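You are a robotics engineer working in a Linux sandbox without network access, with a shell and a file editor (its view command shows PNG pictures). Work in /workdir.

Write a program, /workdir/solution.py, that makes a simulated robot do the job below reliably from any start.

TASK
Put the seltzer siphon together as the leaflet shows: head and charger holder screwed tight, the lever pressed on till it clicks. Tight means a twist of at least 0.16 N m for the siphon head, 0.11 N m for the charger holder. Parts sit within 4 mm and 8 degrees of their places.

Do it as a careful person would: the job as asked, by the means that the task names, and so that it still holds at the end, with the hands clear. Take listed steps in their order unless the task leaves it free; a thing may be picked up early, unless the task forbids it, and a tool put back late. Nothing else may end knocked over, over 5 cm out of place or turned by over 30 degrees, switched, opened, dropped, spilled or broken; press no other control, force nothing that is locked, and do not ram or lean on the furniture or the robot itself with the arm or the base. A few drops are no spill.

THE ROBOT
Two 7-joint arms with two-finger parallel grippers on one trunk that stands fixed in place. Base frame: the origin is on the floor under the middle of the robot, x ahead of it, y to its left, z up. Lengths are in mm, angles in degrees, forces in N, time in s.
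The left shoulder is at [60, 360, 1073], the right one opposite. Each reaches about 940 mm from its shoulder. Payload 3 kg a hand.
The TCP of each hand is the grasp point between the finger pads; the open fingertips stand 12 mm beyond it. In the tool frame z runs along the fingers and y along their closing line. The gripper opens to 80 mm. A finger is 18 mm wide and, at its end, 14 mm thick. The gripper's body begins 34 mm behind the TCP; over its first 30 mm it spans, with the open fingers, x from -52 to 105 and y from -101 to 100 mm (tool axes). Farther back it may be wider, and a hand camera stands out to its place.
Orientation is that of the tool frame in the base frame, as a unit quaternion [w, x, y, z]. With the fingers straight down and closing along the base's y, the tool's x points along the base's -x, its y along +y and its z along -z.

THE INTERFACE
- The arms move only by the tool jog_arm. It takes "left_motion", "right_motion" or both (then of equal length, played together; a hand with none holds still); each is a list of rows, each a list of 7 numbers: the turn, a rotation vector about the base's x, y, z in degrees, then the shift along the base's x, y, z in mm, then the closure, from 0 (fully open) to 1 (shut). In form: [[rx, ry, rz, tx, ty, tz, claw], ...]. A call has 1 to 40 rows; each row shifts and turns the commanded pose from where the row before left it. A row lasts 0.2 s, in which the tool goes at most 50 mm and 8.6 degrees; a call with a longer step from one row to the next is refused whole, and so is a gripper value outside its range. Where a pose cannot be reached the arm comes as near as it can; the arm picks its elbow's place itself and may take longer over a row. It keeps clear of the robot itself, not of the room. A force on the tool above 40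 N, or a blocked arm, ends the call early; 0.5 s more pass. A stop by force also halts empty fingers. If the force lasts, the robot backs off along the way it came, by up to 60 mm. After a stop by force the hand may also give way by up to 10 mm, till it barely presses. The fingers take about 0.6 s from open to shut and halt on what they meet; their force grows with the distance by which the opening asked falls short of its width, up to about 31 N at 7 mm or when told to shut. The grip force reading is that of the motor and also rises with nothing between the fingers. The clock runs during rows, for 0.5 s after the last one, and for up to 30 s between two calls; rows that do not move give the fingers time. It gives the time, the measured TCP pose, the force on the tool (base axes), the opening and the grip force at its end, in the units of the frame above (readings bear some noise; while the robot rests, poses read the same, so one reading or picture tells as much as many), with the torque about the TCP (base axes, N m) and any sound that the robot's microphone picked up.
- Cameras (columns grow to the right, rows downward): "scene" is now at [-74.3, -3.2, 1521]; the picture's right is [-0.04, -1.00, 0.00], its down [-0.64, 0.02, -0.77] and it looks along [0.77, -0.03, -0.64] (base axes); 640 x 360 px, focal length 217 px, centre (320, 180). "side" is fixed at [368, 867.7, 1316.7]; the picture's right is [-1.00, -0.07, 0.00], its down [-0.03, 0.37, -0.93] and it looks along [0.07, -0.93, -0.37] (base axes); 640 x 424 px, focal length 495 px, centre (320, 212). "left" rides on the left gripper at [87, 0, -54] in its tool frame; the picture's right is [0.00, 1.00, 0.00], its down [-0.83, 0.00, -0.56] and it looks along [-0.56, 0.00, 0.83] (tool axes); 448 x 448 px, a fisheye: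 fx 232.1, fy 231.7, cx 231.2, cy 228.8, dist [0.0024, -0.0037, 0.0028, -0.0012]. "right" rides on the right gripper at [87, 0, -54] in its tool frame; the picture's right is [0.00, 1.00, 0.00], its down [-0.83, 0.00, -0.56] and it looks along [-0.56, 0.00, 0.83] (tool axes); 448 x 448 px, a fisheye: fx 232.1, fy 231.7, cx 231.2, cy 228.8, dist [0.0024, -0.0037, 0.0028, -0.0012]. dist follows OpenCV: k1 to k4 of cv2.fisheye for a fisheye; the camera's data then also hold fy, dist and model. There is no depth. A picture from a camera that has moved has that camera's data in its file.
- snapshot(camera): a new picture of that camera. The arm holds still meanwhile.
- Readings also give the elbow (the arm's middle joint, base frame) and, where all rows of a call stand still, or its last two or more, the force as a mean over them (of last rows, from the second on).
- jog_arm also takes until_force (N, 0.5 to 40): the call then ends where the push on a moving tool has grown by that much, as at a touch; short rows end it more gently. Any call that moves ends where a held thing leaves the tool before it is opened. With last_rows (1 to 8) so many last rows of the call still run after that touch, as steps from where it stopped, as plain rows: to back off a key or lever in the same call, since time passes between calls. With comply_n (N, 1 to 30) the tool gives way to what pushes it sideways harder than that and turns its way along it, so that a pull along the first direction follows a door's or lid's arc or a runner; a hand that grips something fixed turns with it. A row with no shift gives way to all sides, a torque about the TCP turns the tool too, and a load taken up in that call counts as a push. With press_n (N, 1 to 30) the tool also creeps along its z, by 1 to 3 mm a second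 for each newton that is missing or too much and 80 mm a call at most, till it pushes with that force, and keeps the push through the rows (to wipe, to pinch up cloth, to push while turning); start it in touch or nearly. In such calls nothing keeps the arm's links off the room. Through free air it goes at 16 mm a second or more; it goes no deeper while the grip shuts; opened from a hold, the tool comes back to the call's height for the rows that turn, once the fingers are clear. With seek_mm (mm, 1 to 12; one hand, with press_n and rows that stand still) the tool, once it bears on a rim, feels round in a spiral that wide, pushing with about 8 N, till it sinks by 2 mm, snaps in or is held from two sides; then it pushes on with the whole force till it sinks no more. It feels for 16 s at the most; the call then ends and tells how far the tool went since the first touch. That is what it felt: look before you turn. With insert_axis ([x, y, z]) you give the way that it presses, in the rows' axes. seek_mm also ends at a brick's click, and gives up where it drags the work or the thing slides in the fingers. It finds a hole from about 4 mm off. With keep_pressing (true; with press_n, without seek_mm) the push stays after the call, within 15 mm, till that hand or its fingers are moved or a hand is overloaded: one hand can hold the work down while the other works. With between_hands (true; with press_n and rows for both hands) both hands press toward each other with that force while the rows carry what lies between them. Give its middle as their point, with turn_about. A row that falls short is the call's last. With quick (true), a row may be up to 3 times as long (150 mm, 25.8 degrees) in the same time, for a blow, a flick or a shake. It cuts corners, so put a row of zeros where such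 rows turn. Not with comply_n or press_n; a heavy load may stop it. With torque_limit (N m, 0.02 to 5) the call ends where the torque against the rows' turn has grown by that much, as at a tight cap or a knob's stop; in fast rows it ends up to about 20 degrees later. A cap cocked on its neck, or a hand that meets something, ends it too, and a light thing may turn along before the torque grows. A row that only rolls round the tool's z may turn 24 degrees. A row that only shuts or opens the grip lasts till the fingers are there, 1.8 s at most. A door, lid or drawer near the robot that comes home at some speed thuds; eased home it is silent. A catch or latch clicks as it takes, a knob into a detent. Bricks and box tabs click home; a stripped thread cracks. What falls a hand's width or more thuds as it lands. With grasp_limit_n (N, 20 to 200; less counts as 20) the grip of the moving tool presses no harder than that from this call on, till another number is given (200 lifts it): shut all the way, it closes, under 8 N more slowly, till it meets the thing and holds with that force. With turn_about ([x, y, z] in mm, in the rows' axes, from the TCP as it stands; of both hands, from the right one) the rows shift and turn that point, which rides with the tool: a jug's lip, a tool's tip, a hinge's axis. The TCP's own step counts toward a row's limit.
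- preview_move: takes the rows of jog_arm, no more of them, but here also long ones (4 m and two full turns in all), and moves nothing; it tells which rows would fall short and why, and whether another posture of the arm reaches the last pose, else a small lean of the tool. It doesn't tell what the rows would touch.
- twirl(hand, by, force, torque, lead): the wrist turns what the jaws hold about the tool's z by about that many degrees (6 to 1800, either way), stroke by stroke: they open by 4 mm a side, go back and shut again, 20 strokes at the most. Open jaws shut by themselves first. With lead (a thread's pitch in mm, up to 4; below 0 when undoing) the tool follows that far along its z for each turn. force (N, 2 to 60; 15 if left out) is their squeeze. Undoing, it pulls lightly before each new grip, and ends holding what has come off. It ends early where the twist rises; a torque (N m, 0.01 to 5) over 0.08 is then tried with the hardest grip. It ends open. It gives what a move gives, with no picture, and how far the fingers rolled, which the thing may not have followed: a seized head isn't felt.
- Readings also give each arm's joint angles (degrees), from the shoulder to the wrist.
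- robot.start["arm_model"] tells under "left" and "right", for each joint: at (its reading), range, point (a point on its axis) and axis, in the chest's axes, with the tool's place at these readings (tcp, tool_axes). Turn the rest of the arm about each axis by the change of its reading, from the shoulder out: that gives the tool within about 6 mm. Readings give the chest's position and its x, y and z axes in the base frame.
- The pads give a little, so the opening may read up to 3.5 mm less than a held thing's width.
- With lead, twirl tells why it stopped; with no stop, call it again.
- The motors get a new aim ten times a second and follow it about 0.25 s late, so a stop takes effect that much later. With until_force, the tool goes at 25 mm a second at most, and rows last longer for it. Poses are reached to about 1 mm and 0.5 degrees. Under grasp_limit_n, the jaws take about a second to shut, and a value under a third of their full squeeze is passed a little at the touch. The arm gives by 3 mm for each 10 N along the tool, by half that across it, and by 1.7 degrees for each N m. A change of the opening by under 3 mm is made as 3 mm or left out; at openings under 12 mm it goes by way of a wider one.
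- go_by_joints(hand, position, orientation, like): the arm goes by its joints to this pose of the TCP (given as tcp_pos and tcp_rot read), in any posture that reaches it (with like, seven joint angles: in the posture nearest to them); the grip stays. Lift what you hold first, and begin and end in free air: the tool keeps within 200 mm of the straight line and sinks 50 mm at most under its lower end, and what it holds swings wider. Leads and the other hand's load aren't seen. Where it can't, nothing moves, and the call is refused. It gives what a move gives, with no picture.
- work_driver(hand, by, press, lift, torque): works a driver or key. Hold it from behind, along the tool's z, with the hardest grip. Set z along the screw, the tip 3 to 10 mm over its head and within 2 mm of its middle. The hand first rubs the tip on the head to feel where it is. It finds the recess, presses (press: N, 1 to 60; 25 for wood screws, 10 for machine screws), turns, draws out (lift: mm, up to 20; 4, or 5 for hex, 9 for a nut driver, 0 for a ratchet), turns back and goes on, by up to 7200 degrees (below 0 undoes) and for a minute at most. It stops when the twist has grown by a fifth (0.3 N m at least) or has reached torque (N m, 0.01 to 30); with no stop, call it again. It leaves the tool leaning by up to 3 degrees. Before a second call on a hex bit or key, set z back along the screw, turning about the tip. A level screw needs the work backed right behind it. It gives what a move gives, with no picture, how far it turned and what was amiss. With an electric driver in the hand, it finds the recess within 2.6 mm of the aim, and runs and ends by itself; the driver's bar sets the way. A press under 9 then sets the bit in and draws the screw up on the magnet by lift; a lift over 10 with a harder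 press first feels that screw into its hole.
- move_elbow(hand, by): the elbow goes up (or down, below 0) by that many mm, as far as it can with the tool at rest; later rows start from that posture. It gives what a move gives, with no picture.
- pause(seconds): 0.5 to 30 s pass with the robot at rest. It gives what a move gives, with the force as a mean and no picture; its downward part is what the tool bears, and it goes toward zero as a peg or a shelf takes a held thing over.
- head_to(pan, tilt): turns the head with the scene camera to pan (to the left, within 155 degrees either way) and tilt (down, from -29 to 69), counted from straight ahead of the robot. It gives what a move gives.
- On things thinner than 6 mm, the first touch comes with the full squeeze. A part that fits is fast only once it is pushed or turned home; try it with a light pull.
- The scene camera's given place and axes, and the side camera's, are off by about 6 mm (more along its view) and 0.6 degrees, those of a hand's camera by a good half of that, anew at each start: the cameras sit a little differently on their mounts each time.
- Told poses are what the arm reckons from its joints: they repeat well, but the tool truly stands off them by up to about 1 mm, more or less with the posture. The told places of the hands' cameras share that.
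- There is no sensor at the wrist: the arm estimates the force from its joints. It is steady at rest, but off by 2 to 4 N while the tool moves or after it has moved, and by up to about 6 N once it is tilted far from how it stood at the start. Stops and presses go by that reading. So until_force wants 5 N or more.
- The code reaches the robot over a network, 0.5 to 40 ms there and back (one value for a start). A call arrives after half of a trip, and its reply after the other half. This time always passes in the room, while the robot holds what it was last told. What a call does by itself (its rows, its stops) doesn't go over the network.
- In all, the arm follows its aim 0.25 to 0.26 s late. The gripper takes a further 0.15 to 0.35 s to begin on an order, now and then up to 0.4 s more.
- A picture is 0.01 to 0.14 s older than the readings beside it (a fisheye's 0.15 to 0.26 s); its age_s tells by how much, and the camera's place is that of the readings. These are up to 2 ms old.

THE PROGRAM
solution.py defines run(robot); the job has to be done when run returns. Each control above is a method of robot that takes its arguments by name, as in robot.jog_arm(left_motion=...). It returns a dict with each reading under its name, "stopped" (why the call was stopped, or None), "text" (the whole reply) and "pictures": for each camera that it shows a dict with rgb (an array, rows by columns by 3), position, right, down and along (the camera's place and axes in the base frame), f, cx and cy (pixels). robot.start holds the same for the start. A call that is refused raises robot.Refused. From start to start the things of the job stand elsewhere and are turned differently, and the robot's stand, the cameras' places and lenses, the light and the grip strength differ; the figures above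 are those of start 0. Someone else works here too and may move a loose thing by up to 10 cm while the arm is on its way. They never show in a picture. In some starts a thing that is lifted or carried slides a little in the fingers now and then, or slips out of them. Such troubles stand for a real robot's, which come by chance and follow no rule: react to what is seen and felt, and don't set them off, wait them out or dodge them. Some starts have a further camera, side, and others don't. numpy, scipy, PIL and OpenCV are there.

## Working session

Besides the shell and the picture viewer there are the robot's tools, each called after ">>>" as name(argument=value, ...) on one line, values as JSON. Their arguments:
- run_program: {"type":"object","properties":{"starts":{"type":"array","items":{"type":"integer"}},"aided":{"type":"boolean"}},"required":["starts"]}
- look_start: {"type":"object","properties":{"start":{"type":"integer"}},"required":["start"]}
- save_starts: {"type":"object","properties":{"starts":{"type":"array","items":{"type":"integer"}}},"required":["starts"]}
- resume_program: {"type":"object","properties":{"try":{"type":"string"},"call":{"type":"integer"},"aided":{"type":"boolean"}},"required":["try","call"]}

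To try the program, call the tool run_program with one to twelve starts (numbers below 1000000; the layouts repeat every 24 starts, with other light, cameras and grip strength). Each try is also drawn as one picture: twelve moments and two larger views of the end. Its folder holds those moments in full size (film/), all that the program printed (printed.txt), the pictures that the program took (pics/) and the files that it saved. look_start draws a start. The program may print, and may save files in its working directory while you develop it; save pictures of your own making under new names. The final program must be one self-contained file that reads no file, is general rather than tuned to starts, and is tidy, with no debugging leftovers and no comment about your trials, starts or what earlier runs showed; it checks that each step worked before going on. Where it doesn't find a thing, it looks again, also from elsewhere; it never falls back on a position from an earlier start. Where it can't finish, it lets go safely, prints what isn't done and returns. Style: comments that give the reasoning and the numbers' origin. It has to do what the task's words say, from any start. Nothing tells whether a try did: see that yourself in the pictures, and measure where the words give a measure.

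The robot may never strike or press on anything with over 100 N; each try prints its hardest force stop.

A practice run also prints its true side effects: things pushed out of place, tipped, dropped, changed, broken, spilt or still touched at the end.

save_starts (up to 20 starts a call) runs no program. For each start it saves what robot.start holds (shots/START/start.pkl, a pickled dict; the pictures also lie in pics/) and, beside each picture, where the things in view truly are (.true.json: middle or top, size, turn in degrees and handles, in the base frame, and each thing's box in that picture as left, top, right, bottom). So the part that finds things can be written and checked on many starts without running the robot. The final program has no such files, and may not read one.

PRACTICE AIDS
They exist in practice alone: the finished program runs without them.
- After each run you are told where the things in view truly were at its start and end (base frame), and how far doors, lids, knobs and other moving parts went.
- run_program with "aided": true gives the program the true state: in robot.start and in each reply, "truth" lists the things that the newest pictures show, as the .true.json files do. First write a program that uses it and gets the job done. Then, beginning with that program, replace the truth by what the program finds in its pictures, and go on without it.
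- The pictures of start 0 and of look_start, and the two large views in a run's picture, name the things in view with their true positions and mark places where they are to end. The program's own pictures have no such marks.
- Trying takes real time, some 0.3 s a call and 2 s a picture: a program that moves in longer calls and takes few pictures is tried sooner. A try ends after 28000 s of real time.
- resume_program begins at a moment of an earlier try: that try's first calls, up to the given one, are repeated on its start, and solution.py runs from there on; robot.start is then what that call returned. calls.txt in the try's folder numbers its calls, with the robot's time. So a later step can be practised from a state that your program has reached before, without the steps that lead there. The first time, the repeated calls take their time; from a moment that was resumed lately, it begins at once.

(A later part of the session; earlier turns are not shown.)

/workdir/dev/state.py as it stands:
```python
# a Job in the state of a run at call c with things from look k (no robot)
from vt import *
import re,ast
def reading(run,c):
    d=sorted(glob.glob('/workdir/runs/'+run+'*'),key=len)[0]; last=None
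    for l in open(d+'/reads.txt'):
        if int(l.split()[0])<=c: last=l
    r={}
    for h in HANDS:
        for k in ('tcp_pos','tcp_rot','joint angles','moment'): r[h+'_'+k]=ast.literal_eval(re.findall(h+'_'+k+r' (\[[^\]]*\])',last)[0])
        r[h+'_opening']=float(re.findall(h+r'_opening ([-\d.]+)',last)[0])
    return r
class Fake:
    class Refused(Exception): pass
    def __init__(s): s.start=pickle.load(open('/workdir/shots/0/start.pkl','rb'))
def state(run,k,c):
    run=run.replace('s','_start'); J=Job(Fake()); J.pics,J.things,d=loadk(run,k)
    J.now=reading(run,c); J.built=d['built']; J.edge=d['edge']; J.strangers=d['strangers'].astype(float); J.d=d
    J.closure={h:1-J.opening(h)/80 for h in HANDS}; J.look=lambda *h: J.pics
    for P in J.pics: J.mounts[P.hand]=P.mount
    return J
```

>>> run_program(starts=[168,169,170,171,172,173,174,175,176,177,178,179])

```text
start 168: the program ran to its end; ended at 772 s after 411 calls; force stops 0; side effects: none; picture: runs/048_start168/film.png
truly, at the start (base frame, mm): siphon body middle [806.0, -127.0, 819.0], turned 88.0 degrees; neck sleeve middle [830.0, 164.0, 779.0], turned -88.0 degrees; red seal middle [717.0, -38.0, 752.0], turned -102.0 degrees; riser tube middle [832.0, 109.0, 825.0], turned -88.0 degrees; soda charger middle [701.0, 162.0, 762.0], turned -98.0 degrees; siphon head middle [845.0, -272.0, 762.0], turned 6.0 degrees; siphon lever middle [708.0, -307.0, 738.0], turned -167.0 degrees; charger holder middle [841.0, -33.0, 746.0], turned 176.0 degrees; drying peg middle [717.0, -38.0, 743.0], turned -102.0 degrees; gold-rimmed coupe middle [785.0, 305.0, 774.0], turned -90.0 degrees; gold-rimmed coupe middle [685.0, 400.0, 774.0], turned -90.0 degrees; drying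 block middle [831.0, 109.0, 750.0], turned -88.0 degrees
truly, at the end (base frame, mm): siphon body middle [643.0, 57.0, 819.0], turned 129.0 degrees; neck sleeve middle [642.0, 57.0, 882.0], turned -81.0 degrees; red seal middle [641.0, 58.0, 914.0], turned -111.0 degrees; riser tube middle [642.0, 58.0, 846.0], turned -103.0 degrees; soda charger middle [621.0, 89.0, 950.0], turned -101.0 degrees; siphon head middle [651.0, 79.0, 928.0], turned 34.0 degrees; siphon lever middle [625.0, 45.0, 959.0], turned 33.0 degrees; charger holder middle [621.0, 89.0, 962.0], turned -74.0 degrees; gold-rimmed coupe middle [685.0, 400.0, 774.0], turned -90.0 degrees; gold-rimmed coupe middle [685.0, 495.0, 774.0], turned -90.0 degrees; gold-rimmed coupe middle [785.0, 400.0, 774.0], turned -90.0 degrees; gold-rimmed coupe middle [785.0, 305.0, 774.0], turned -90.0 degrees; gold-rimmed coupe middle [785.0, 495.0, 774.0], turned -90.0 degrees
The head is tight: 0.37 N m after 721 degrees.
lever: the right hand didn't arrive: stopped in row 12 (right hand): the held thing left the tool; the commanded pose is now the measured one
The holder is tight: 0.40 N m after 737 degrees.
The siphon is put together.

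start 169: the program ran to its end; ended at 918 s after 481 calls; force stops 0; side effects: none; picture: runs/048_start169/film.png
truly, at the start (base frame, mm): siphon body middle [680.0, 179.0, 819.0], turned -62.0 degrees; neck sleeve middle [824.0, 193.0, 779.0], turned -81.0 degrees; red seal middle [607.0, 28.0, 752.0], turned -105.0 degrees; riser tube middle [832.0, 139.0, 825.0], turned -81.0 degrees; soda charger middle [782.0, -88.0, 762.0], turned -5.0 degrees; siphon head middle [728.0, -274.0, 762.0], turned 157.0 degrees; siphon lever middle [875.0, -193.0, 738.0], turned -82.0 degrees; charger holder middle [777.0, -379.0, 746.0], turned -56.0 degrees; gold-rimmed coupe middle [735.0, 355.0, 774.0], turned -90.0 degrees; gold-rimmed coupe middle [635.0, 450.0, 774.0], turned -90.0 degrees; gold-rimmed coupe middle [735.0, 450.0, 774.0], turned -90.0 degrees; drying block middle [832.0, 139.0, 750.0], turned -81.0 degrees; drying peg middle [607.0, 28.0, 743.0], turned -105.0 degrees; gold-rimmed coupe middle [835.0, 450.0, 774.0], turned -90.0 degrees
truly, at the end (base frame, mm): siphon body middle [681.0, -1.0, 819.0], turned -81.0 degrees; neck sleeve middle [680.0, -1.0, 882.0], turned -82.0 degrees; red seal middle [679.0, -1.0, 914.0], turned -130.0 degrees; riser tube middle [680.0, 0.0, 846.0], turned -86.0 degrees; soda charger middle [647.0, -21.0, 950.0], turned 56.0 degrees; siphon head middle [659.0, 9.0, 928.0], turned 120.0 degrees; siphon lever middle [692.0, -19.0, 959.0], turned 121.0 degrees; charger holder middle [647.0, -21.0, 962.0], turned -15.0 degrees; gold-rimmed coupe middle [635.0, 450.0, 774.0], turned -90.0 degrees; gold-rimmed coupe middle [635.0, 545.0, 774.0], turned -90.0 degrees; gold-rimmed coupe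 middle [735.0, 355.0, 774.0], turned -90.0 degrees; gold-rimmed coupe middle [735.0, 450.0, 774.0], turned -90.0 degrees; gold-rimmed coupe middle [735.0, 545.0, 774.0], turned -90.0 degrees; dark shelf ring middle [660.0, -600.0, 747.0], turned -90.0 degrees; shelf rest middle [660.0, -600.0, 736.0], turned -90.0 degrees
The head is tight: 0.73 N m after 735 degrees.
holder: the holder isn't where it was
holder: the holder isn't where it was
The holder is tight: 0.43 N m after 745 degrees.
The siphon is put together.

start 170: the program ran to its end; ended at 757 s after 412 calls; force stops 0; side effects: none; picture: runs/048_start170/film.png
truly, at the start (base frame, mm): siphon body middle [597.0, -19.0, 819.0], turned -67.0 degrees; neck sleeve middle [845.0, 64.0, 779.0], turned -102.0 degrees; red seal middle [726.0, 55.0, 752.0], turned -76.0 degrees; riser tube middle [835.0, 9.0, 825.0], turned -102.0 degrees; soda charger middle [676.0, -171.0, 762.0], turned -17.0 degrees; siphon head middle [724.0, -83.0, 762.0], turned -166.0 degrees; siphon lever middle [817.0, -146.0, 738.0], turned 74.0 degrees; charger holder middle [788.0, -219.0, 746.0], turned 162.0 degrees; gold-rimmed coupe middle [635.0, 400.0, 774.0], turned -90.0 degrees; gold-rimmed coupe middle [735.0, 305.0, 774.0], turned -90.0 degrees; drying peg middle [726.0, 55.0, 743.0], turned -76.0 degrees; gold-rimmed coupe middle [735.0, 400.0, 774.0], turned -90.0 degrees
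truly, at the end (base frame, mm): siphon body middle [638.0, -20.0, 819.0], turned -68.0 degrees; neck sleeve middle [637.0, -21.0, 882.0], turned -98.0 degrees; red seal middle [639.0, -20.0, 914.0], turned -89.0 degrees; riser tube middle [639.0, -20.0, 846.0], turned -125.0 degrees; soda charger middle [652.0, -57.0, 950.0], turned -9.0 degrees; siphon head middle [625.0, -40.0, 928.0], turned -159.0 degrees; siphon lever middle [658.0, -13.0, 959.0], turned -160.0 degrees; charger holder middle [652.0, -57.0, 962.0], turned -101.0 degrees; gold-rimmed coupe middle [635.0, 400.0, 774.0], turned -90.0 degrees; gold-rimmed coupe middle [635.0, 495.0, 774.0], turned -90.0 degrees; gold-rimmed coupe middle [735.0, 400.0, 774.0], turned -90.0 degrees; gold-rimmed coupe middle [735.0, 305.0, 774.0], turned -90.0 degrees; gold-rimmed coupe middle [735.0, 495.0, 774.0], turned -90.0 degrees
The head is tight: 0.48 N m after 728 degrees.
lever: the lever isn't where it was
The holder is tight: 0.57 N m after 741 degrees.
The siphon is put together.

start 171: the program ran to its end; ended at 628 s after 325 calls; force stops 0; side effects: none; picture: runs/048_start171/film.png
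truly, at the start (base frame, mm): siphon body middle [609.0, 140.0, 819.0], turned 47.0 degrees; neck sleeve middle [815.0, 180.0, 779.0], turned -112.0 degrees; red seal middle [632.0, -2.0, 752.0], turned -83.0 degrees; riser tube middle [796.0, 127.0, 825.0], turned -112.0 degrees; soda charger middle [880.0, -132.0, 762.0], turned 17.0 degrees; siphon head middle [718.0, -53.0, 762.0], turned 93.0 degrees; siphon lever middle [752.0, -198.0, 738.0], turned 179.0 degrees; charger holder middle [748.0, -333.0, 746.0], turned -111.0 degrees; gold-rimmed coupe middle [735.0, 355.0, 774.0], turned -90.0 degrees; drying peg middle [632.0, -2.0, 743.0], turned -83.0 degrees; gold-rimmed coupe middle [635.0, 450.0, 774.0], turned -90.0 degrees; gold-rimmed coupe middle [735.0, 450.0, 774.0], turned -90.0 degrees; drying block middle [795.0, 128.0, 750.0], turned -112.0 degrees; gold-rimmed coupe middle [635.0, 545.0, 774.0], turned -90.0 degrees
truly, at the end (base frame, mm): siphon body middle [611.0, 139.0, 819.0], turned 40.0 degrees; neck sleeve middle [610.0, 138.0, 882.0], turned -109.0 degrees; red seal middle [610.0, 140.0, 914.0], turned -86.0 degrees; riser tube middle [611.0, 140.0, 846.0], turned -123.0 degrees; soda charger middle [572.0, 143.0, 950.0], turned 24.0 degrees; siphon head middle [599.0, 159.0, 928.0], turned 84.0 degrees; siphon lever middle [609.0, 117.0, 959.0], turned 84.0 degrees; charger holder middle [572.0, 143.0, 962.0], turned -37.0 degrees; gold-rimmed coupe middle [635.0, 450.0, 774.0], turned -90.0 degrees; gold-rimmed coupe middle [635.0, 545.0, 774.0], turned -90.0 degrees; gold-rimmed coupe middle [735.0, 355.0, 774.0], turned -90.0 degrees; gold-rimmed coupe middle [735.0, 450.0, 774.0], turned -90.0 degrees; gold-rimmed coupe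 middle [735.0, 545.0, 774.0], turned -90.0 degrees; dark shelf ring middle [660.0, -600.0, 747.0], turned -90.0 degrees; shelf rest middle [660.0, -600.0, 736.0], turned -90.0 degrees
The head is tight: 0.55 N m after 724 degrees.
The holder is tight: 0.42 N m after 740 degrees.
The siphon is put together.

start 172: the program ran to its end; ended at 920 s after 454 calls; force stops 0; side effects: none; picture: runs/048_start172/film.png
truly, at the start (base frame, mm): siphon body middle [752.0, -95.0, 819.0], turned 120.0 degrees; neck sleeve middle [854.0, 127.0, 779.0], turned -106.0 degrees; red seal middle [646.0, 36.0, 752.0], turned -121.0 degrees; riser tube middle [839.0, 74.0, 825.0], turned -106.0 degrees; soda charger middle [580.0, -49.0, 762.0], turned 50.0 degrees; siphon head middle [779.0, -313.0, 762.0], turned -134.0 degrees; siphon lever middle [599.0, -270.0, 738.0], turned 10.0 degrees; charger holder middle [601.0, -121.0, 746.0], turned -49.0 degrees; gold-rimmed coupe middle [735.0, 305.0, 774.0], turned -90.0 degrees; drying peg middle [646.0, 36.0, 743.0], turned -121.0 degrees; drying block middle [839.0, 74.0, 750.0], turned -106.0 degrees; gold-rimmed coupe middle [635.0, 400.0, 774.0], turned -90.0 degrees; gold-rimmed coupe middle [735.0, 400.0, 774.0], turned -90.0 degrees; gold-rimmed coupe middle [835.0, 400.0, 774.0], turned -90.0 degrees
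truly, at the end (base frame, mm): siphon body middle [598.0, 158.0, 819.0], turned 118.0 degrees; neck sleeve middle [597.0, 158.0, 882.0], turned -92.0 degrees; red seal middle [597.0, 159.0, 914.0], turned -130.0 degrees; riser tube middle [597.0, 159.0, 846.0], turned -121.0 degrees; soda charger middle [633.0, 140.0, 950.0], turned 66.0 degrees; siphon head middle [602.0, 135.0, 928.0], turned -117.0 degrees; siphon lever middle [608.0, 177.0, 959.0], turned -117.0 degrees; charger holder middle [634.0, 140.0, 962.0], turned 157.0 degrees; gold-rimmed coupe middle [635.0, 400.0, 774.0], turned -90.0 degrees; gold-rimmed coupe middle [635.0, 495.0, 774.0], turned -90.0 degrees; gold-rimmed coupe middle [735.0, 400.0, 774.0], turned -90.0 degrees; gold-rimmed coupe middle [735.0, 495.0, 774.0], turned -90.0 degrees; gold-rimmed coupe middle [735.0, 305.0, 774.0], turned -90.0 degrees
The head is tight: 0.34 N m after 716 degrees.
lever: the right hand didn't arrive: stopped in row 6 (right hand): the held thing left the tool; the commanded pose is now the measured one
lever: the right hand didn't arrive: stopped in row 15 (right hand): the held thing left the tool; the commanded pose is now the measured one
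The holder is tight: 0.58 N m after 724 degrees.
The siphon is put together.

start 173: the program ran to its end; ended at 664 s after 355 calls; force stops 0; side effects: none; picture: runs/048_start173/film.png
truly, at the start (base frame, mm): siphon body middle [765.0, -4.0, 819.0], turned -49.0 degrees; neck sleeve middle [766.0, 212.0, 779.0], turned -67.0 degrees; red seal middle [662.0, 47.0, 752.0], turned -117.0 degrees; riser tube middle [788.0, 162.0, 825.0], turned -67.0 degrees; soda charger middle [823.0, -91.0, 762.0], turned -166.0 degrees; siphon head middle [651.0, -91.0, 762.0], turned -178.0 degrees; siphon lever middle [687.0, 148.0, 738.0], turned -61.0 degrees; charger holder middle [766.0, -146.0, 746.0], turned -75.0 degrees; drying peg middle [662.0, 47.0, 743.0], turned -117.0 degrees
truly, at the end (base frame, mm): siphon body middle [595.0, -158.0, 819.0], turned -53.0 degrees; neck sleeve middle [594.0, -158.0, 882.0], turned -49.0 degrees; red seal middle [595.0, -158.0, 914.0], turned -115.0 degrees; riser tube middle [594.0, -159.0, 846.0], turned -81.0 degrees; siphon head middle [586.0, -179.0, 928.0], turned -149.0 degrees; siphon lever middle [613.0, -147.0, 959.0], turned -150.0 degrees; charger holder middle [615.0, -192.0, 962.0], turned -110.0 degrees; gold-rimmed coupe middle [635.0, 500.0, 774.0], turned -90.0 degrees; gold-rimmed coupe middle [735.0, 405.0, 774.0], turned -90.0 degrees; gold-rimmed coupe middle [635.0, 595.0, 774.0], turned -90.0 degrees; gold-rimmed coupe middle [735.0, 500.0, 774.0], turned -90.0 degrees; dark shelf ring middle [660.0, -550.0, 747.0], turned -90.0 degrees; shelf rest middle [660.0, -550.0, 736.0], turned -90.0 degrees; gold-rimmed coupe middle [735.0, 595.0, 774.0], turned -90.0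 degrees
The head is tight: 0.79 N m after 720 degrees.
The holder is tight: 0.31 N m after 737 degrees.
The siphon is put together.

start 174: the program ran to its end; ended at 657 s after 338 calls; force stops 0; side effects: none; picture: runs/048_start174/film.png
truly, at the start (base frame, mm): siphon body middle [805.0, -63.0, 819.0], turned -105.0 degrees; neck sleeve middle [813.0, 152.0, 779.0], turned -94.0 degrees; red seal middle [736.0, 56.0, 752.0], turned -104.0 degrees; riser tube middle [810.0, 97.0, 825.0], turned -94.0 degrees; soda charger middle [671.0, -74.0, 762.0], turned 125.0 degrees; siphon head middle [776.0, -308.0, 762.0], turned 43.0 degrees; siphon lever middle [655.0, 5.0, 738.0], turned 177.0 degrees; charger holder middle [696.0, -142.0, 746.0], turned -9.0 degrees; gold-rimmed coupe middle [735.0, 355.0, 774.0], turned -90.0 degrees; gold-rimmed coupe middle [635.0, 450.0, 774.0], turned -90.0 degrees; gold-rimmed coupe middle [735.0, 450.0, 774.0], turned -90.0 degrees; drying peg middle [736.0, 56.0, 743.0], turned -104.0 degrees; drying block middle [809.0, 98.0, 750.0], turned -94.0 degrees; gold-rimmed coupe middle [635.0, 545.0, 774.0], turned -90.0 degrees; gold-rimmed coupe middle [835.0, 450.0, 774.0], turned -90.0 degrees
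truly, at the end (base frame, mm): siphon body middle [597.0, 179.0, 819.0], turned -104.0 degrees; neck sleeve middle [597.0, 179.0, 882.0], turned -101.0 degrees; riser tube middle [596.0, 179.0, 846.0], turned -101.0 degrees; soda charger middle [563.0, 198.0, 950.0], turned 150.0 degrees; siphon head middle [594.0, 202.0, 928.0], turned 61.0 degrees; siphon lever middle [586.0, 160.0, 959.0], turned 60.0 degrees; charger holder middle [563.0, 198.0, 962.0], turned -180.0 degrees; gold-rimmed coupe middle [635.0, 450.0, 774.0], turned -90.0 degrees; gold-rimmed coupe middle [635.0, 545.0, 774.0], turned -90.0 degrees; gold-rimmed coupe middle [735.0, 355.0, 774.0], turned -90.0 degrees; gold-rimmed coupe middle [735.0, 450.0, 774.0], turned -90.0 degrees; gold-rimmed coupe middle [735.0, 545.0, 774.0], turned -90.0 degrees; dark shelf ring middle [660.0, -600.0, 747.0], turned -90.0 degrees; shelf rest middle [660.0, -600.0, 736.0], turned -90.0 degrees
The head is tight: 0.67 N m after 720 degrees.
The holder is tight: 0.45 N m after 739 degrees.
The siphon is put together.

start 175: the program ran to its end; ended at 677 s after 354 calls; force stops 0; side effects: none; picture: runs/048_start175/film.png
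truly, at the start (base frame, mm): siphon body middle [720.0, -72.0, 819.0], turned -124.0 degrees; neck sleeve middle [799.0, 183.0, 779.0], turned -53.0 degrees; red seal middle [644.0, 92.0, 752.0], turned -108.0 degrees; riser tube middle [833.0, 139.0, 825.0], turned -53.0 degrees; soda charger middle [620.0, 12.0, 762.0], turned -113.0 degrees; siphon head middle [736.0, -220.0, 762.0], turned -149.0 degrees; siphon lever middle [726.0, -395.0, 738.0], turned 42.0 degrees; charger holder middle [852.0, -247.0, 746.0], turned 51.0 degrees; drying peg middle [644.0, 92.0, 743.0], turned -108.0 degrees; drying block middle [832.0, 139.0, 750.0], turned -53.0 degrees; gold-rimmed coupe middle [735.0, 355.0, 774.0], turned -90.0 degrees; gold-rimmed coupe middle [635.0, 450.0, 774.0], turned -90.0 degrees; dark shelf ring middle [660.0, -600.0, 747.0], turned -90.0 degrees; shelf rest middle [660.0, -600.0, 736.0], turned -90.0 degrees
truly, at the end (base frame, mm): siphon body middle [641.0, -82.0, 819.0], turned -80.0 degrees; neck sleeve middle [642.0, -83.0, 882.0], turned -50.0 degrees; red seal middle [640.0, -82.0, 914.0], turned -96.0 degrees; riser tube middle [641.0, -82.0, 846.0], turned -53.0 degrees; soda charger middle [658.0, -119.0, 950.0], turned -102.0 degrees; siphon head middle [629.0, -103.0, 928.0], turned -155.0 degrees; siphon lever middle [660.0, -74.0, 959.0], turned -155.0 degrees; charger holder middle [658.0, -118.0, 962.0], turned 93.0 degrees; gold-rimmed coupe middle [635.0, 450.0, 774.0], turned -90.0 degrees; gold-rimmed coupe middle [635.0, 545.0, 774.0], turned -90.0 degrees; gold-rimmed coupe middle [735.0, 355.0, 774.0], turned -90.0 degrees; gold-rimmed coupe middle [735.0, 450.0, 774.0], turned -90.0 degrees; gold-rimmed coupe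 middle [735.0, 545.0, 774.0], turned -90.0 degrees; dark shelf ring middle [660.0, -600.0, 747.0], turned -90.0 degrees; shelf rest middle [660.0, -600.0, 736.0], turned -90.0 degrees
The head is tight: 0.53 N m after 724 degrees.
The holder is tight: 0.30 N m after 720 degrees.
The siphon is put together.

start 176: the program ran to its end; ended at 805 s after 399 calls; force stops 0; side effects: none; picture: runs/048_start176/film.png
truly, at the start (base frame, mm): siphon body middle [649.0, -303.0, 819.0], turned 19.0 degrees; neck sleeve middle [768.0, 68.0, 779.0], turned -67.0 degrees; red seal middle [682.0, 49.0, 752.0], turned -84.0 degrees; riser tube middle [789.0, 17.0, 825.0], turned -67.0 degrees; soda charger middle [828.0, 151.0, 762.0], turned -146.0 degrees; siphon head middle [796.0, -276.0, 762.0], turned 94.0 degrees; siphon lever middle [685.0, -160.0, 738.0], turned 66.0 degrees; charger holder middle [776.0, -113.0, 746.0], turned 12.0 degrees; drying peg middle [682.0, 49.0, 743.0], turned -84.0 degrees; gold-rimmed coupe middle [735.0, 355.0, 774.0], turned -90.0 degrees; drying block middle [790.0, 17.0, 750.0], turned -67.0 degrees
truly, at the end (base frame, mm): siphon body middle [599.0, 157.0, 819.0], turned 104.0 degrees; neck sleeve middle [599.0, 156.0, 882.0], turned -101.0 degrees; red seal middle [598.0, 157.0, 914.0], turned -90.0 degrees; riser tube middle [599.0, 155.0, 846.0], turned -74.0 degrees; soda charger middle [560.0, 160.0, 950.0], turned -109.0 degrees; siphon head middle [587.0, 177.0, 928.0], turned 85.0 degrees; siphon lever middle [597.0, 136.0, 959.0], turned 84.0 degrees; charger holder middle [560.0, 160.0, 962.0], turned 64.0 degrees; gold-rimmed coupe middle [635.0, 450.0, 774.0], turned -90.0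 degrees; gold-rimmed coupe middle [635.0, 545.0, 774.0], turned -90.0 degrees; gold-rimmed coupe middle [735.0, 355.0, 774.0], turned -90.0 degrees; gold-rimmed coupe middle [735.0, 450.0, 774.0], turned -90.0 degrees; gold-rimmed coupe middle [735.0, 545.0, 774.0], turned -90.0 degrees; dark shelf ring middle [660.0, -600.0, 747.0], turned -90.0 degrees; shelf rest middle [660.0, -600.0, 736.0], turned -90.0 degrees
The head is tight: 0.54 N m after 713 degrees.
holder: the holder isn't where it was
The holder is tight: 0.39 N m after 732 degrees.
The siphon is put together.

start 177: the program ran to its end; ended at 645 s after 346 calls; force stops 0; side effects: none; picture: runs/048_start177/film.png
truly, at the start (base frame, mm): siphon body middle [613.0, 20.0, 819.0], turned 87.0 degrees; neck sleeve middle [884.0, 193.0, 779.0], turned -100.0 degrees; red seal middle [685.0, 71.0, 752.0], turned -87.0 degrees; riser tube middle [875.0, 139.0, 825.0], turned -100.0 degrees; soda charger middle [735.0, -68.0, 762.0], turned -179.0 degrees; siphon head middle [765.0, -149.0, 762.0], turned 96.0 degrees; siphon lever middle [681.0, -40.0, 738.0], turned 75.0 degrees; charger holder middle [646.0, -170.0, 746.0], turned -37.0 degrees; gold-rimmed coupe middle [735.0, 355.0, 774.0], turned -90.0 degrees; gold-rimmed coupe middle [635.0, 450.0, 774.0], turned -90.0 degrees; gold-rimmed coupe middle [735.0, 450.0, 774.0], turned -90.0 degrees
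truly, at the end (base frame, mm): siphon body middle [597.0, 156.0, 819.0], turned 81.0 degrees; neck sleeve middle [597.0, 156.0, 882.0], turned -112.0 degrees; red seal middle [596.0, 157.0, 914.0], turned -95.0 degrees; riser tube middle [597.0, 156.0, 846.0], turned -128.0 degrees; soda charger middle [557.0, 157.0, 950.0], turned 179.0 degrees; siphon head middle [583.0, 175.0, 928.0], turned 88.0 degrees; siphon lever middle [596.0, 135.0, 959.0], turned 87.0 degrees; charger holder middle [557.0, 157.0, 962.0], turned -152.0 degrees; gold-rimmed coupe middle [635.0, 450.0, 774.0], turned -90.0 degrees; gold-rimmed coupe middle [635.0, 545.0, 774.0], turned -90.0 degrees; gold-rimmed coupe middle [735.0, 355.0, 774.0], turned -90.0 degrees; gold-rimmed coupe middle [735.0, 450.0, 774.0], turned -90.0 degrees; gold-rimmed coupe middle [735.0, 545.0, 774.0], turned -90.0 degrees; dark shelf ring middle [660.0, -600.0, 747.0], turned -90.0 degrees; shelf rest middle [660.0, -600.0, 736.0], turned -90.0 degrees
truly, parts that move: light switch rocker turns from -7 (shut) to 7 (open) degrees: 7 at the start, 7 to 7 on the way, 7 at the end
The head is tight: 0.38 N m after 721 degrees.
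The holder is tight: 0.40 N m after 722 degrees.
The siphon is put together.

start 178: the program ran to its end; ended at 999 s after 505 calls; force stops 0; side effects: none; picture: runs/048_start178/film.png
truly, at the start (base frame, mm): siphon body middle [792.0, -173.0, 819.0], turned -55.0 degrees; neck sleeve middle [897.0, 142.0, 779.0], turned -87.0 degrees; red seal middle [670.0, 16.0, 752.0], turned -50.0 degrees; riser tube middle [899.0, 87.0, 825.0], turned -87.0 degrees; soda charger middle [806.0, -94.0, 762.0], turned -158.0 degrees; siphon head middle [760.0, -408.0, 762.0], turned 163.0 degrees; siphon lever middle [747.0, -70.0, 738.0], turned -109.0 degrees; charger holder middle [655.0, -269.0, 746.0], turned -66.0 degrees; drying peg middle [670.0, 16.0, 743.0], turned -50.0 degrees; gold-rimmed coupe middle [785.0, 305.0, 774.0], turned -90.0 degrees; gold-rimmed coupe middle [685.0, 400.0, 774.0], turned -90.0 degrees; gold-rimmed coupe middle [785.0, 400.0, 774.0], turned -90.0 degrees
truly, at the end (base frame, mm): siphon body middle [666.0, 99.0, 819.0], turned -8.0 degrees; neck sleeve middle [666.0, 100.0, 882.0], turned -91.0 degrees; red seal middle [667.0, 99.0, 914.0], turned -93.0 degrees; riser tube middle [667.0, 98.0, 846.0], turned -84.0 degrees; soda charger middle [649.0, 64.0, 950.0], turned 100.0 degrees; siphon head middle [642.0, 95.0, 928.0], turned 155.0 degrees; siphon lever middle [685.0, 90.0, 959.0], turned 154.0 degrees; charger holder middle [649.0, 63.0, 962.0], turned -113.0 degrees; gold-rimmed coupe middle [685.0, 400.0, 774.0], turned -90.0 degrees; gold-rimmed coupe middle [685.0, 495.0, 774.0], turned -90.0 degrees; gold-rimmed coupe middle [785.0, 400.0, 774.0], turned -90.0 degrees; gold-rimmed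 coupe middle [785.0, 495.0, 774.0], turned -90.0 degrees; gold-rimmed coupe middle [785.0, 305.0, 774.0], turned -90.0 degrees
bottle: the right hand didn't arrive: stopped in row 5 (right hand): the held thing left the tool; the commanded pose is now the measured one
The head is tight: 0.41 N m after 730 degrees.
lever: the right hand didn't arrive: stopped in row 6 (right hand): the held thing left the tool; the commanded pose is now the measured one
charger: the right hand didn't arrive: stopped in row 11 (right hand): the held thing left the tool; the commanded pose is now the measured one
The holder is tight: 0.43 N m after 725 degrees.
The siphon is put together.

start 179: the program ran to its end; ended at 844 s after 433 calls; force stops 0; side effects: none; picture: runs/048_start179/film.png
truly, at the start (base frame, mm): siphon body middle [773.0, -188.0, 819.0], turned -16.0 degrees; neck sleeve middle [771.0, 63.0, 779.0], turned -87.0 degrees; red seal middle [631.0, -161.0, 752.0], turned -117.0 degrees; riser tube middle [774.0, 8.0, 825.0], turned -87.0 degrees; soda charger middle [830.0, -270.0, 762.0], turned -20.0 degrees; siphon head middle [708.0, -463.0, 762.0], turned -144.0 degrees; siphon lever middle [630.0, -330.0, 738.0], turned -164.0 degrees; charger holder middle [725.0, -305.0, 746.0], turned 148.0 degrees; drying peg middle [631.0, -161.0, 743.0], turned -117.0 degrees; drying block middle [774.0, 8.0, 750.0], turned -87.0 degrees; gold-rimmed coupe middle [735.0, 255.0, 774.0], turned -90.0 degrees
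truly, at the end (base frame, mm): siphon body middle [634.0, 19.0, 819.0], turned 22.0 degrees; neck sleeve middle [635.0, 19.0, 882.0], turned -144.0 degrees; red seal middle [634.0, 19.0, 914.0], turned -131.0 degrees; riser tube middle [634.0, 19.0, 846.0], turned -99.0 degrees; soda charger middle [672.0, 30.0, 950.0], turned -22.0 degrees; siphon head middle [653.0, 4.0, 928.0], turned -73.0 degrees; siphon lever middle [631.0, 40.0, 959.0], turned -80.0 degrees; charger holder middle [672.0, 30.0, 962.0], turned -136.0 degrees; gold-rimmed coupe middle [635.0, 445.0, 774.0], turned -90.0 degrees; gold-rimmed coupe middle [635.0, 350.0, 774.0], turned -90.0 degrees; gold-rimmed coupe middle [735.0, 445.0, 774.0], turned -90.0 degrees; gold-rimmed coupe middle [735.0, 350.0, 774.0], turned -90.0 degrees; gold-rimmed coupe middle [735.0, 255.0, 774.0], turned -90.0 degrees; drying peg middle [631.0, -162.0, 743.0], turned -117.0 degrees
The head is tight: 0.40 N m after 716 degrees.
charger: the right hand didn't arrive: stopped in row 3 (right hand): the held thing left the tool; the commanded pose is now the measured one
The holder is tight: 0.42 N m after 744 degrees.
lever: the lever doesn't sit in its place
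lever: the lever doesn't sit in its place
The siphon is put together.
```

```bash
cd /workdir && cp -r src dev/src_049; ls runs/048_start179 runs/048_start179/pics | head -200; grep -n -i -E "snap|click|crack" runs/048_start179/calls.txt | head
```

```text
runs/048_start179:
calls.txt
film
film.png
pics
printed.txt
solution.py

runs/048_start179/pics:
000_left.json
000_left.png
000_right.json
000_right.png
000_scene.json
000_scene.png
000_side.json
000_side.png
006_left.json
006_left.png
009_left.json
009_left.png
011_left.json
011_left.png
014_left.json
014_left.png
021_right.json
021_right.png
023_right.json
023_right.png
026_right.json
026_right.png
028_right.json
028_right.png
034_right.json
034_right.png
046_right.json
046_right.png
050_left.json
050_left.png
054_left.json
054_left.png
061_left.json
061_left.png
062_right.json
062_right.png
066_left.json
066_left.png
067_right.json
067_right.png
073_left.json
073_left.png
074_right.json
074_right.png
080_left.json
080_left.png
083_left.json
083_left.png
091_left.json
091_left.png
092_right.json
092_right.png
095_left.json
095_left.png
096_right.json
096_right.png
102_left.json
102_left.png
103_right.json
103_right.png
108_right.json
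108_right.png
111_right.json
111_right.png
118_right.json
118_right.png
119_left.json
119_left.png
122_right.json
122_right.png
123_left.json
123_left.png
125_right.json
125_right.png
126_left.json
126_left.png
133_right.json
133_right.png
134_left.json
134_left.png
139_right.json
139_right.png
142_right.json
142_right.png
149_right.json
149_right.png
150_left.json
150_left.png
153_right.json
153_right.png
154_left.json
154_left.png
157_right.json
157_right.png
158_left.json
158_left.png
164_right.json
164_right.png
165_left.json
165_left.png
170_right.json
170_right.png
177_left.json
177_left.png
189_left.json
189_left.png
202_left.json
202_left.png
214_left.json
214_left.png
235_right.json
235_right.png
238_right.json
238_right.png
245_right.json
245_right.png
246_left.json
246_left.png
249_right.json
249_right.png
250_left.json
250_left.png
253_right.json
253_right.png
254_left.json
254_left.png
266_right.json
266_right.png
269_right.json
269_right.png
280_left.json
280_left.png
282_left.json
282_left.png
284_left.json
284_left.png
286_left.json
286_left.png
292_right.json
292_right.png
294_right.json
294_right.png
296_right.json
296_right.png
298_right.json
298_right.png
303_right.json
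303_right.png
306_right.json
306_right.png
312_right.json
312_right.png
313_left.json
313_left.png
316_right.json
316_right.png
317_left.json
317_left.png
323_right.json
323_right.png
324_left.json
324_left.png
328_right.json
328_right.png
331_right.json
331_right.png
338_right.json
338_right.png
339_left.json
339_left.png
342_right.json
342_right.png
343_left.json
343_left.png
346_right.json
346_right.png
347_left.json
347_left.png
352_right.json
352_right.png
353_left.json
353_left.png
357_right.json
357_right.png
364_left.json
364_left.png
376_left.json
376_left.png
387_left.json
387_left.png
399_left.json
5:5 9.2 s snapshot
7:7 12.4 s snapshot
9:9 16.2 s snapshot
11:11 18.8 s snapshot
16:16 29.4 s snapshot
18:18 32.4 s snapshot
20:20 36.2 s snapshot
22:22 39.0 s snapshot
26:26 69.8 s snapshot
36:36 87.2 s snapshot
```

View /workdir/runs/048_start179/film.png

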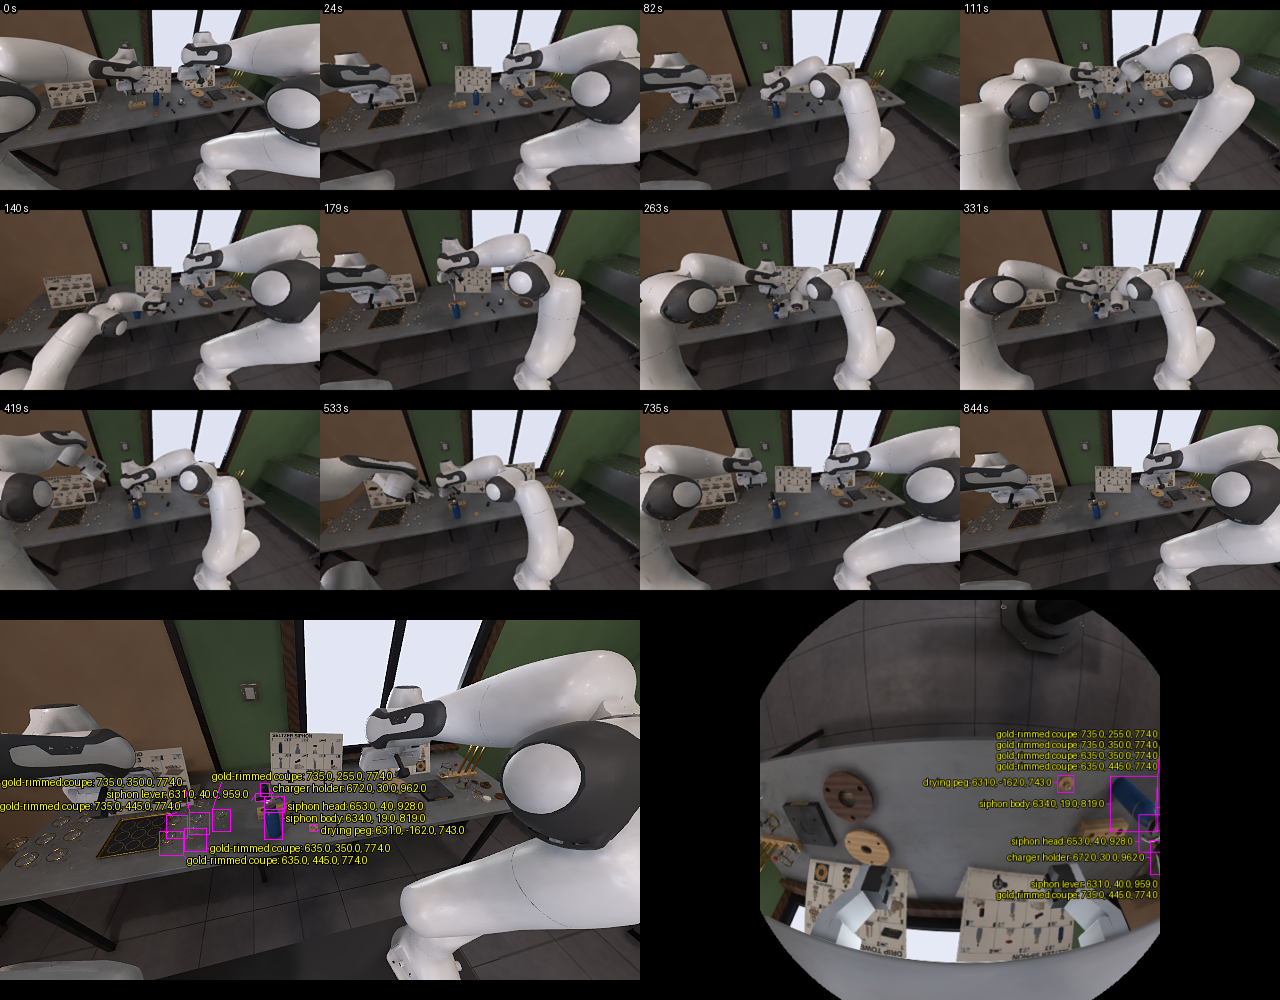

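```bash
cd /workdir && cat dev/rp.py dev/mont.py; sed -n 225,275p runs/048_start179/calls.txt; ls runs/048_start179/pics | grep png | tail -40 | tr '\n' ' '
```

```text
# replay of an unaided run from its pics/ folder (no readings)
from state import *
import json
from PIL import Image
def shot(run,n):
    f=glob.glob('/workdir/runs/%s/pics/%03d_[lr]*.png'%(run.replace('s','_start'),n))[0]
    d=json.load(open(f[:-3]+'json')); d['rgb']=np.array(Image.open(f).convert('RGB')); return f[:-4].split('_')[-1],d
def numbers(run): return sorted({int(f.split('/')[-1].split('_')[0]) for f in glob.glob('/workdir/runs/%s/pics/*.png'%run.replace('s','_start'))})[1:]
def pics(J,run,*ns,opening=80,together=False):
    out=[]; tools={h:Body(None,J.arms[h].home) for h in HANDS}
    for n in ns:
        h,d=shot(run,n)
        if not together: tools={h:Body(None,J.arms[h].home) for h in HANDS}
        tools[h].pose=camera_pose(d)@inverse(J.told_mounts.get(h,MOUNT))
        P=Picture(d,h,J.mounts[h],tools,{k:opening for k in HANDS},J.greys[h]); J.greys[h]=P.grey; out.append(P)
    return out
def home(J):
    J.now=dict(J.now)
    for h in HANDS:
        J.now[h+'_tcp_pos']=J.arms[h].home[:3,3].copy(); J.now[h+'_tcp_rot']=[0,0,1,0]; J.now[h+'_joint angles']=J.arms[h].home_joints
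def toured(J,run,first,wanted=()):
    N=[n for n in numbers(run) if n>=first]
    def tour(aside):
        P=pics(J,run,*N[:8]); del N[:8]; J.pics=P; return [P[:3],P[3:4],P[4:7],P[7:]]
    J.tour=tour; return J.survey(wanted)
def replay(run):
    J=Job(Fake()); home(J); toured(J,run,0); return J
import sys,cv2,numpy as np,pickle,os
# usage: mont.py out scale cols [rot] [crop=l,t,r,b] files...
out,scale,cols=sys.argv[1],float(sys.argv[2]),int(sys.argv[3]); fs=sys.argv[4:]
rot=False; crop=None; gam=1
while fs[0]=='rot' or fs[0].startswith(('crop=','gam=')):
    if fs[0]=='rot': rot=True
    elif fs[0].startswith('gam='): gam=float(fs[0][4:])
    else: crop=list(map(int,fs[0][5:].split(',')))
    fs=fs[1:]
ims=[]
for f in fs:
    im=cv2.imread(f) if f.endswith('png') else pickle.load(open(f,'rb'))['pic']['rgb'][:,:,::-1].copy()
    if rot and im.shape[0]==448: im=im[::-1,::-1]
    if crop: im=im[crop[1]:crop[3],crop[0]:crop[2]]
    im=cv2.resize(im,None,fx=scale,fy=scale,interpolation=cv2.INTER_CUBIC if scale>1 else cv2.INTER_AREA)
    if gam!=1: im=(255*(im/255.)**gam).astype(np.uint8)
    cv2.putText(im,'/'.join(f.split('/')[-2:])[-34:],(3,14),0,.45,(0,255,255)); ims.append(im)
H=max(i.shape[0] for i in ims); W=max(i.shape[1] for i in ims)
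ims=[cv2.copyMakeBorder(i,0,H-i.shape[0],0,W-i.shape[1],0) for i in ims]
while len(ims)%cols: ims.append(np.zeros_like(ims[0]))
cv2.imwrite(out,np.vstack([np.hstack(ims[i:i+cols]) for i in range(0,len(ims),cols)]))
225 420.3 s jog_arm
226 422.2 s jog_arm
227 425.8 s jog_arm
228 429.6 s jog_arm
229 433.2 s jog_arm
230 433.2 s snapshot
231 434.0 s jog_arm
232 437.3 s jog_arm
233 437.4 s snapshot
234 438.1 s jog_arm
235 439.6 s jog_arm
236 440.6 s jog_arm
237 443.7 s jog_arm
238 445.4 s jog_arm
239 447.0 s jog_arm
240 450.2 s jog_arm
241 451.4 s jog_arm
242 454.5 s jog_arm
243 454.5 s snapshot
244 457.7 s jog_arm
245 457.7 s snapshot
246 461.5 s jog_arm
247 461.5 s snapshot
248 464.3 s jog_arm
249 464.3 s snapshot
250 469.3 s jog_arm
251 470.8 s go_by_joints
252 473.3 s jog_arm
253 476.4 s jog_arm
254 476.4 s snapshot
255 479.6 s jog_arm
256 479.6 s snapshot
257 483.4 s jog_arm
258 483.4 s snapshot
259 486.0 s jog_arm
260 486.0 s snapshot
261 491.0 s jog_arm
262 492.8 s go_by_joints
263 505.8 s jog_arm
264 505.9 s snapshot
265 506.6 s jog_arm
266 509.9 s jog_arm
267 510.0 s snapshot
268 510.7 s jog_arm
269 512.2 s jog_arm
270 513.2 s jog_arm
271 519.1 s jog_arm
272 522.1 s jog_arm
273 522.1 s snapshot
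274 522.1 s snapshot
275 523.2 s jog_arm
317_left.png 323_right.png 324_left.png 328_right.png 331_right.png 338_right.png 339_left.png 342_right.png 343_left.png 346_right.png 347_left.png 352_right.png 353_left.png 357_right.png 364_left.png 376_left.png 387_left.png 399_left.png 420_left.png 421_right.png 426_left.png 429_left.png 431_left.png 433_left.png 438_right.png 440_right.png 442_right.png 444_right.png 449_left.png 450_right.png 455_left.png 457_left.png 459_left.png 461_left.png 466_right.png 468_right.png 471_right.png 473_right.png 478_left.png 479_right.png 
```

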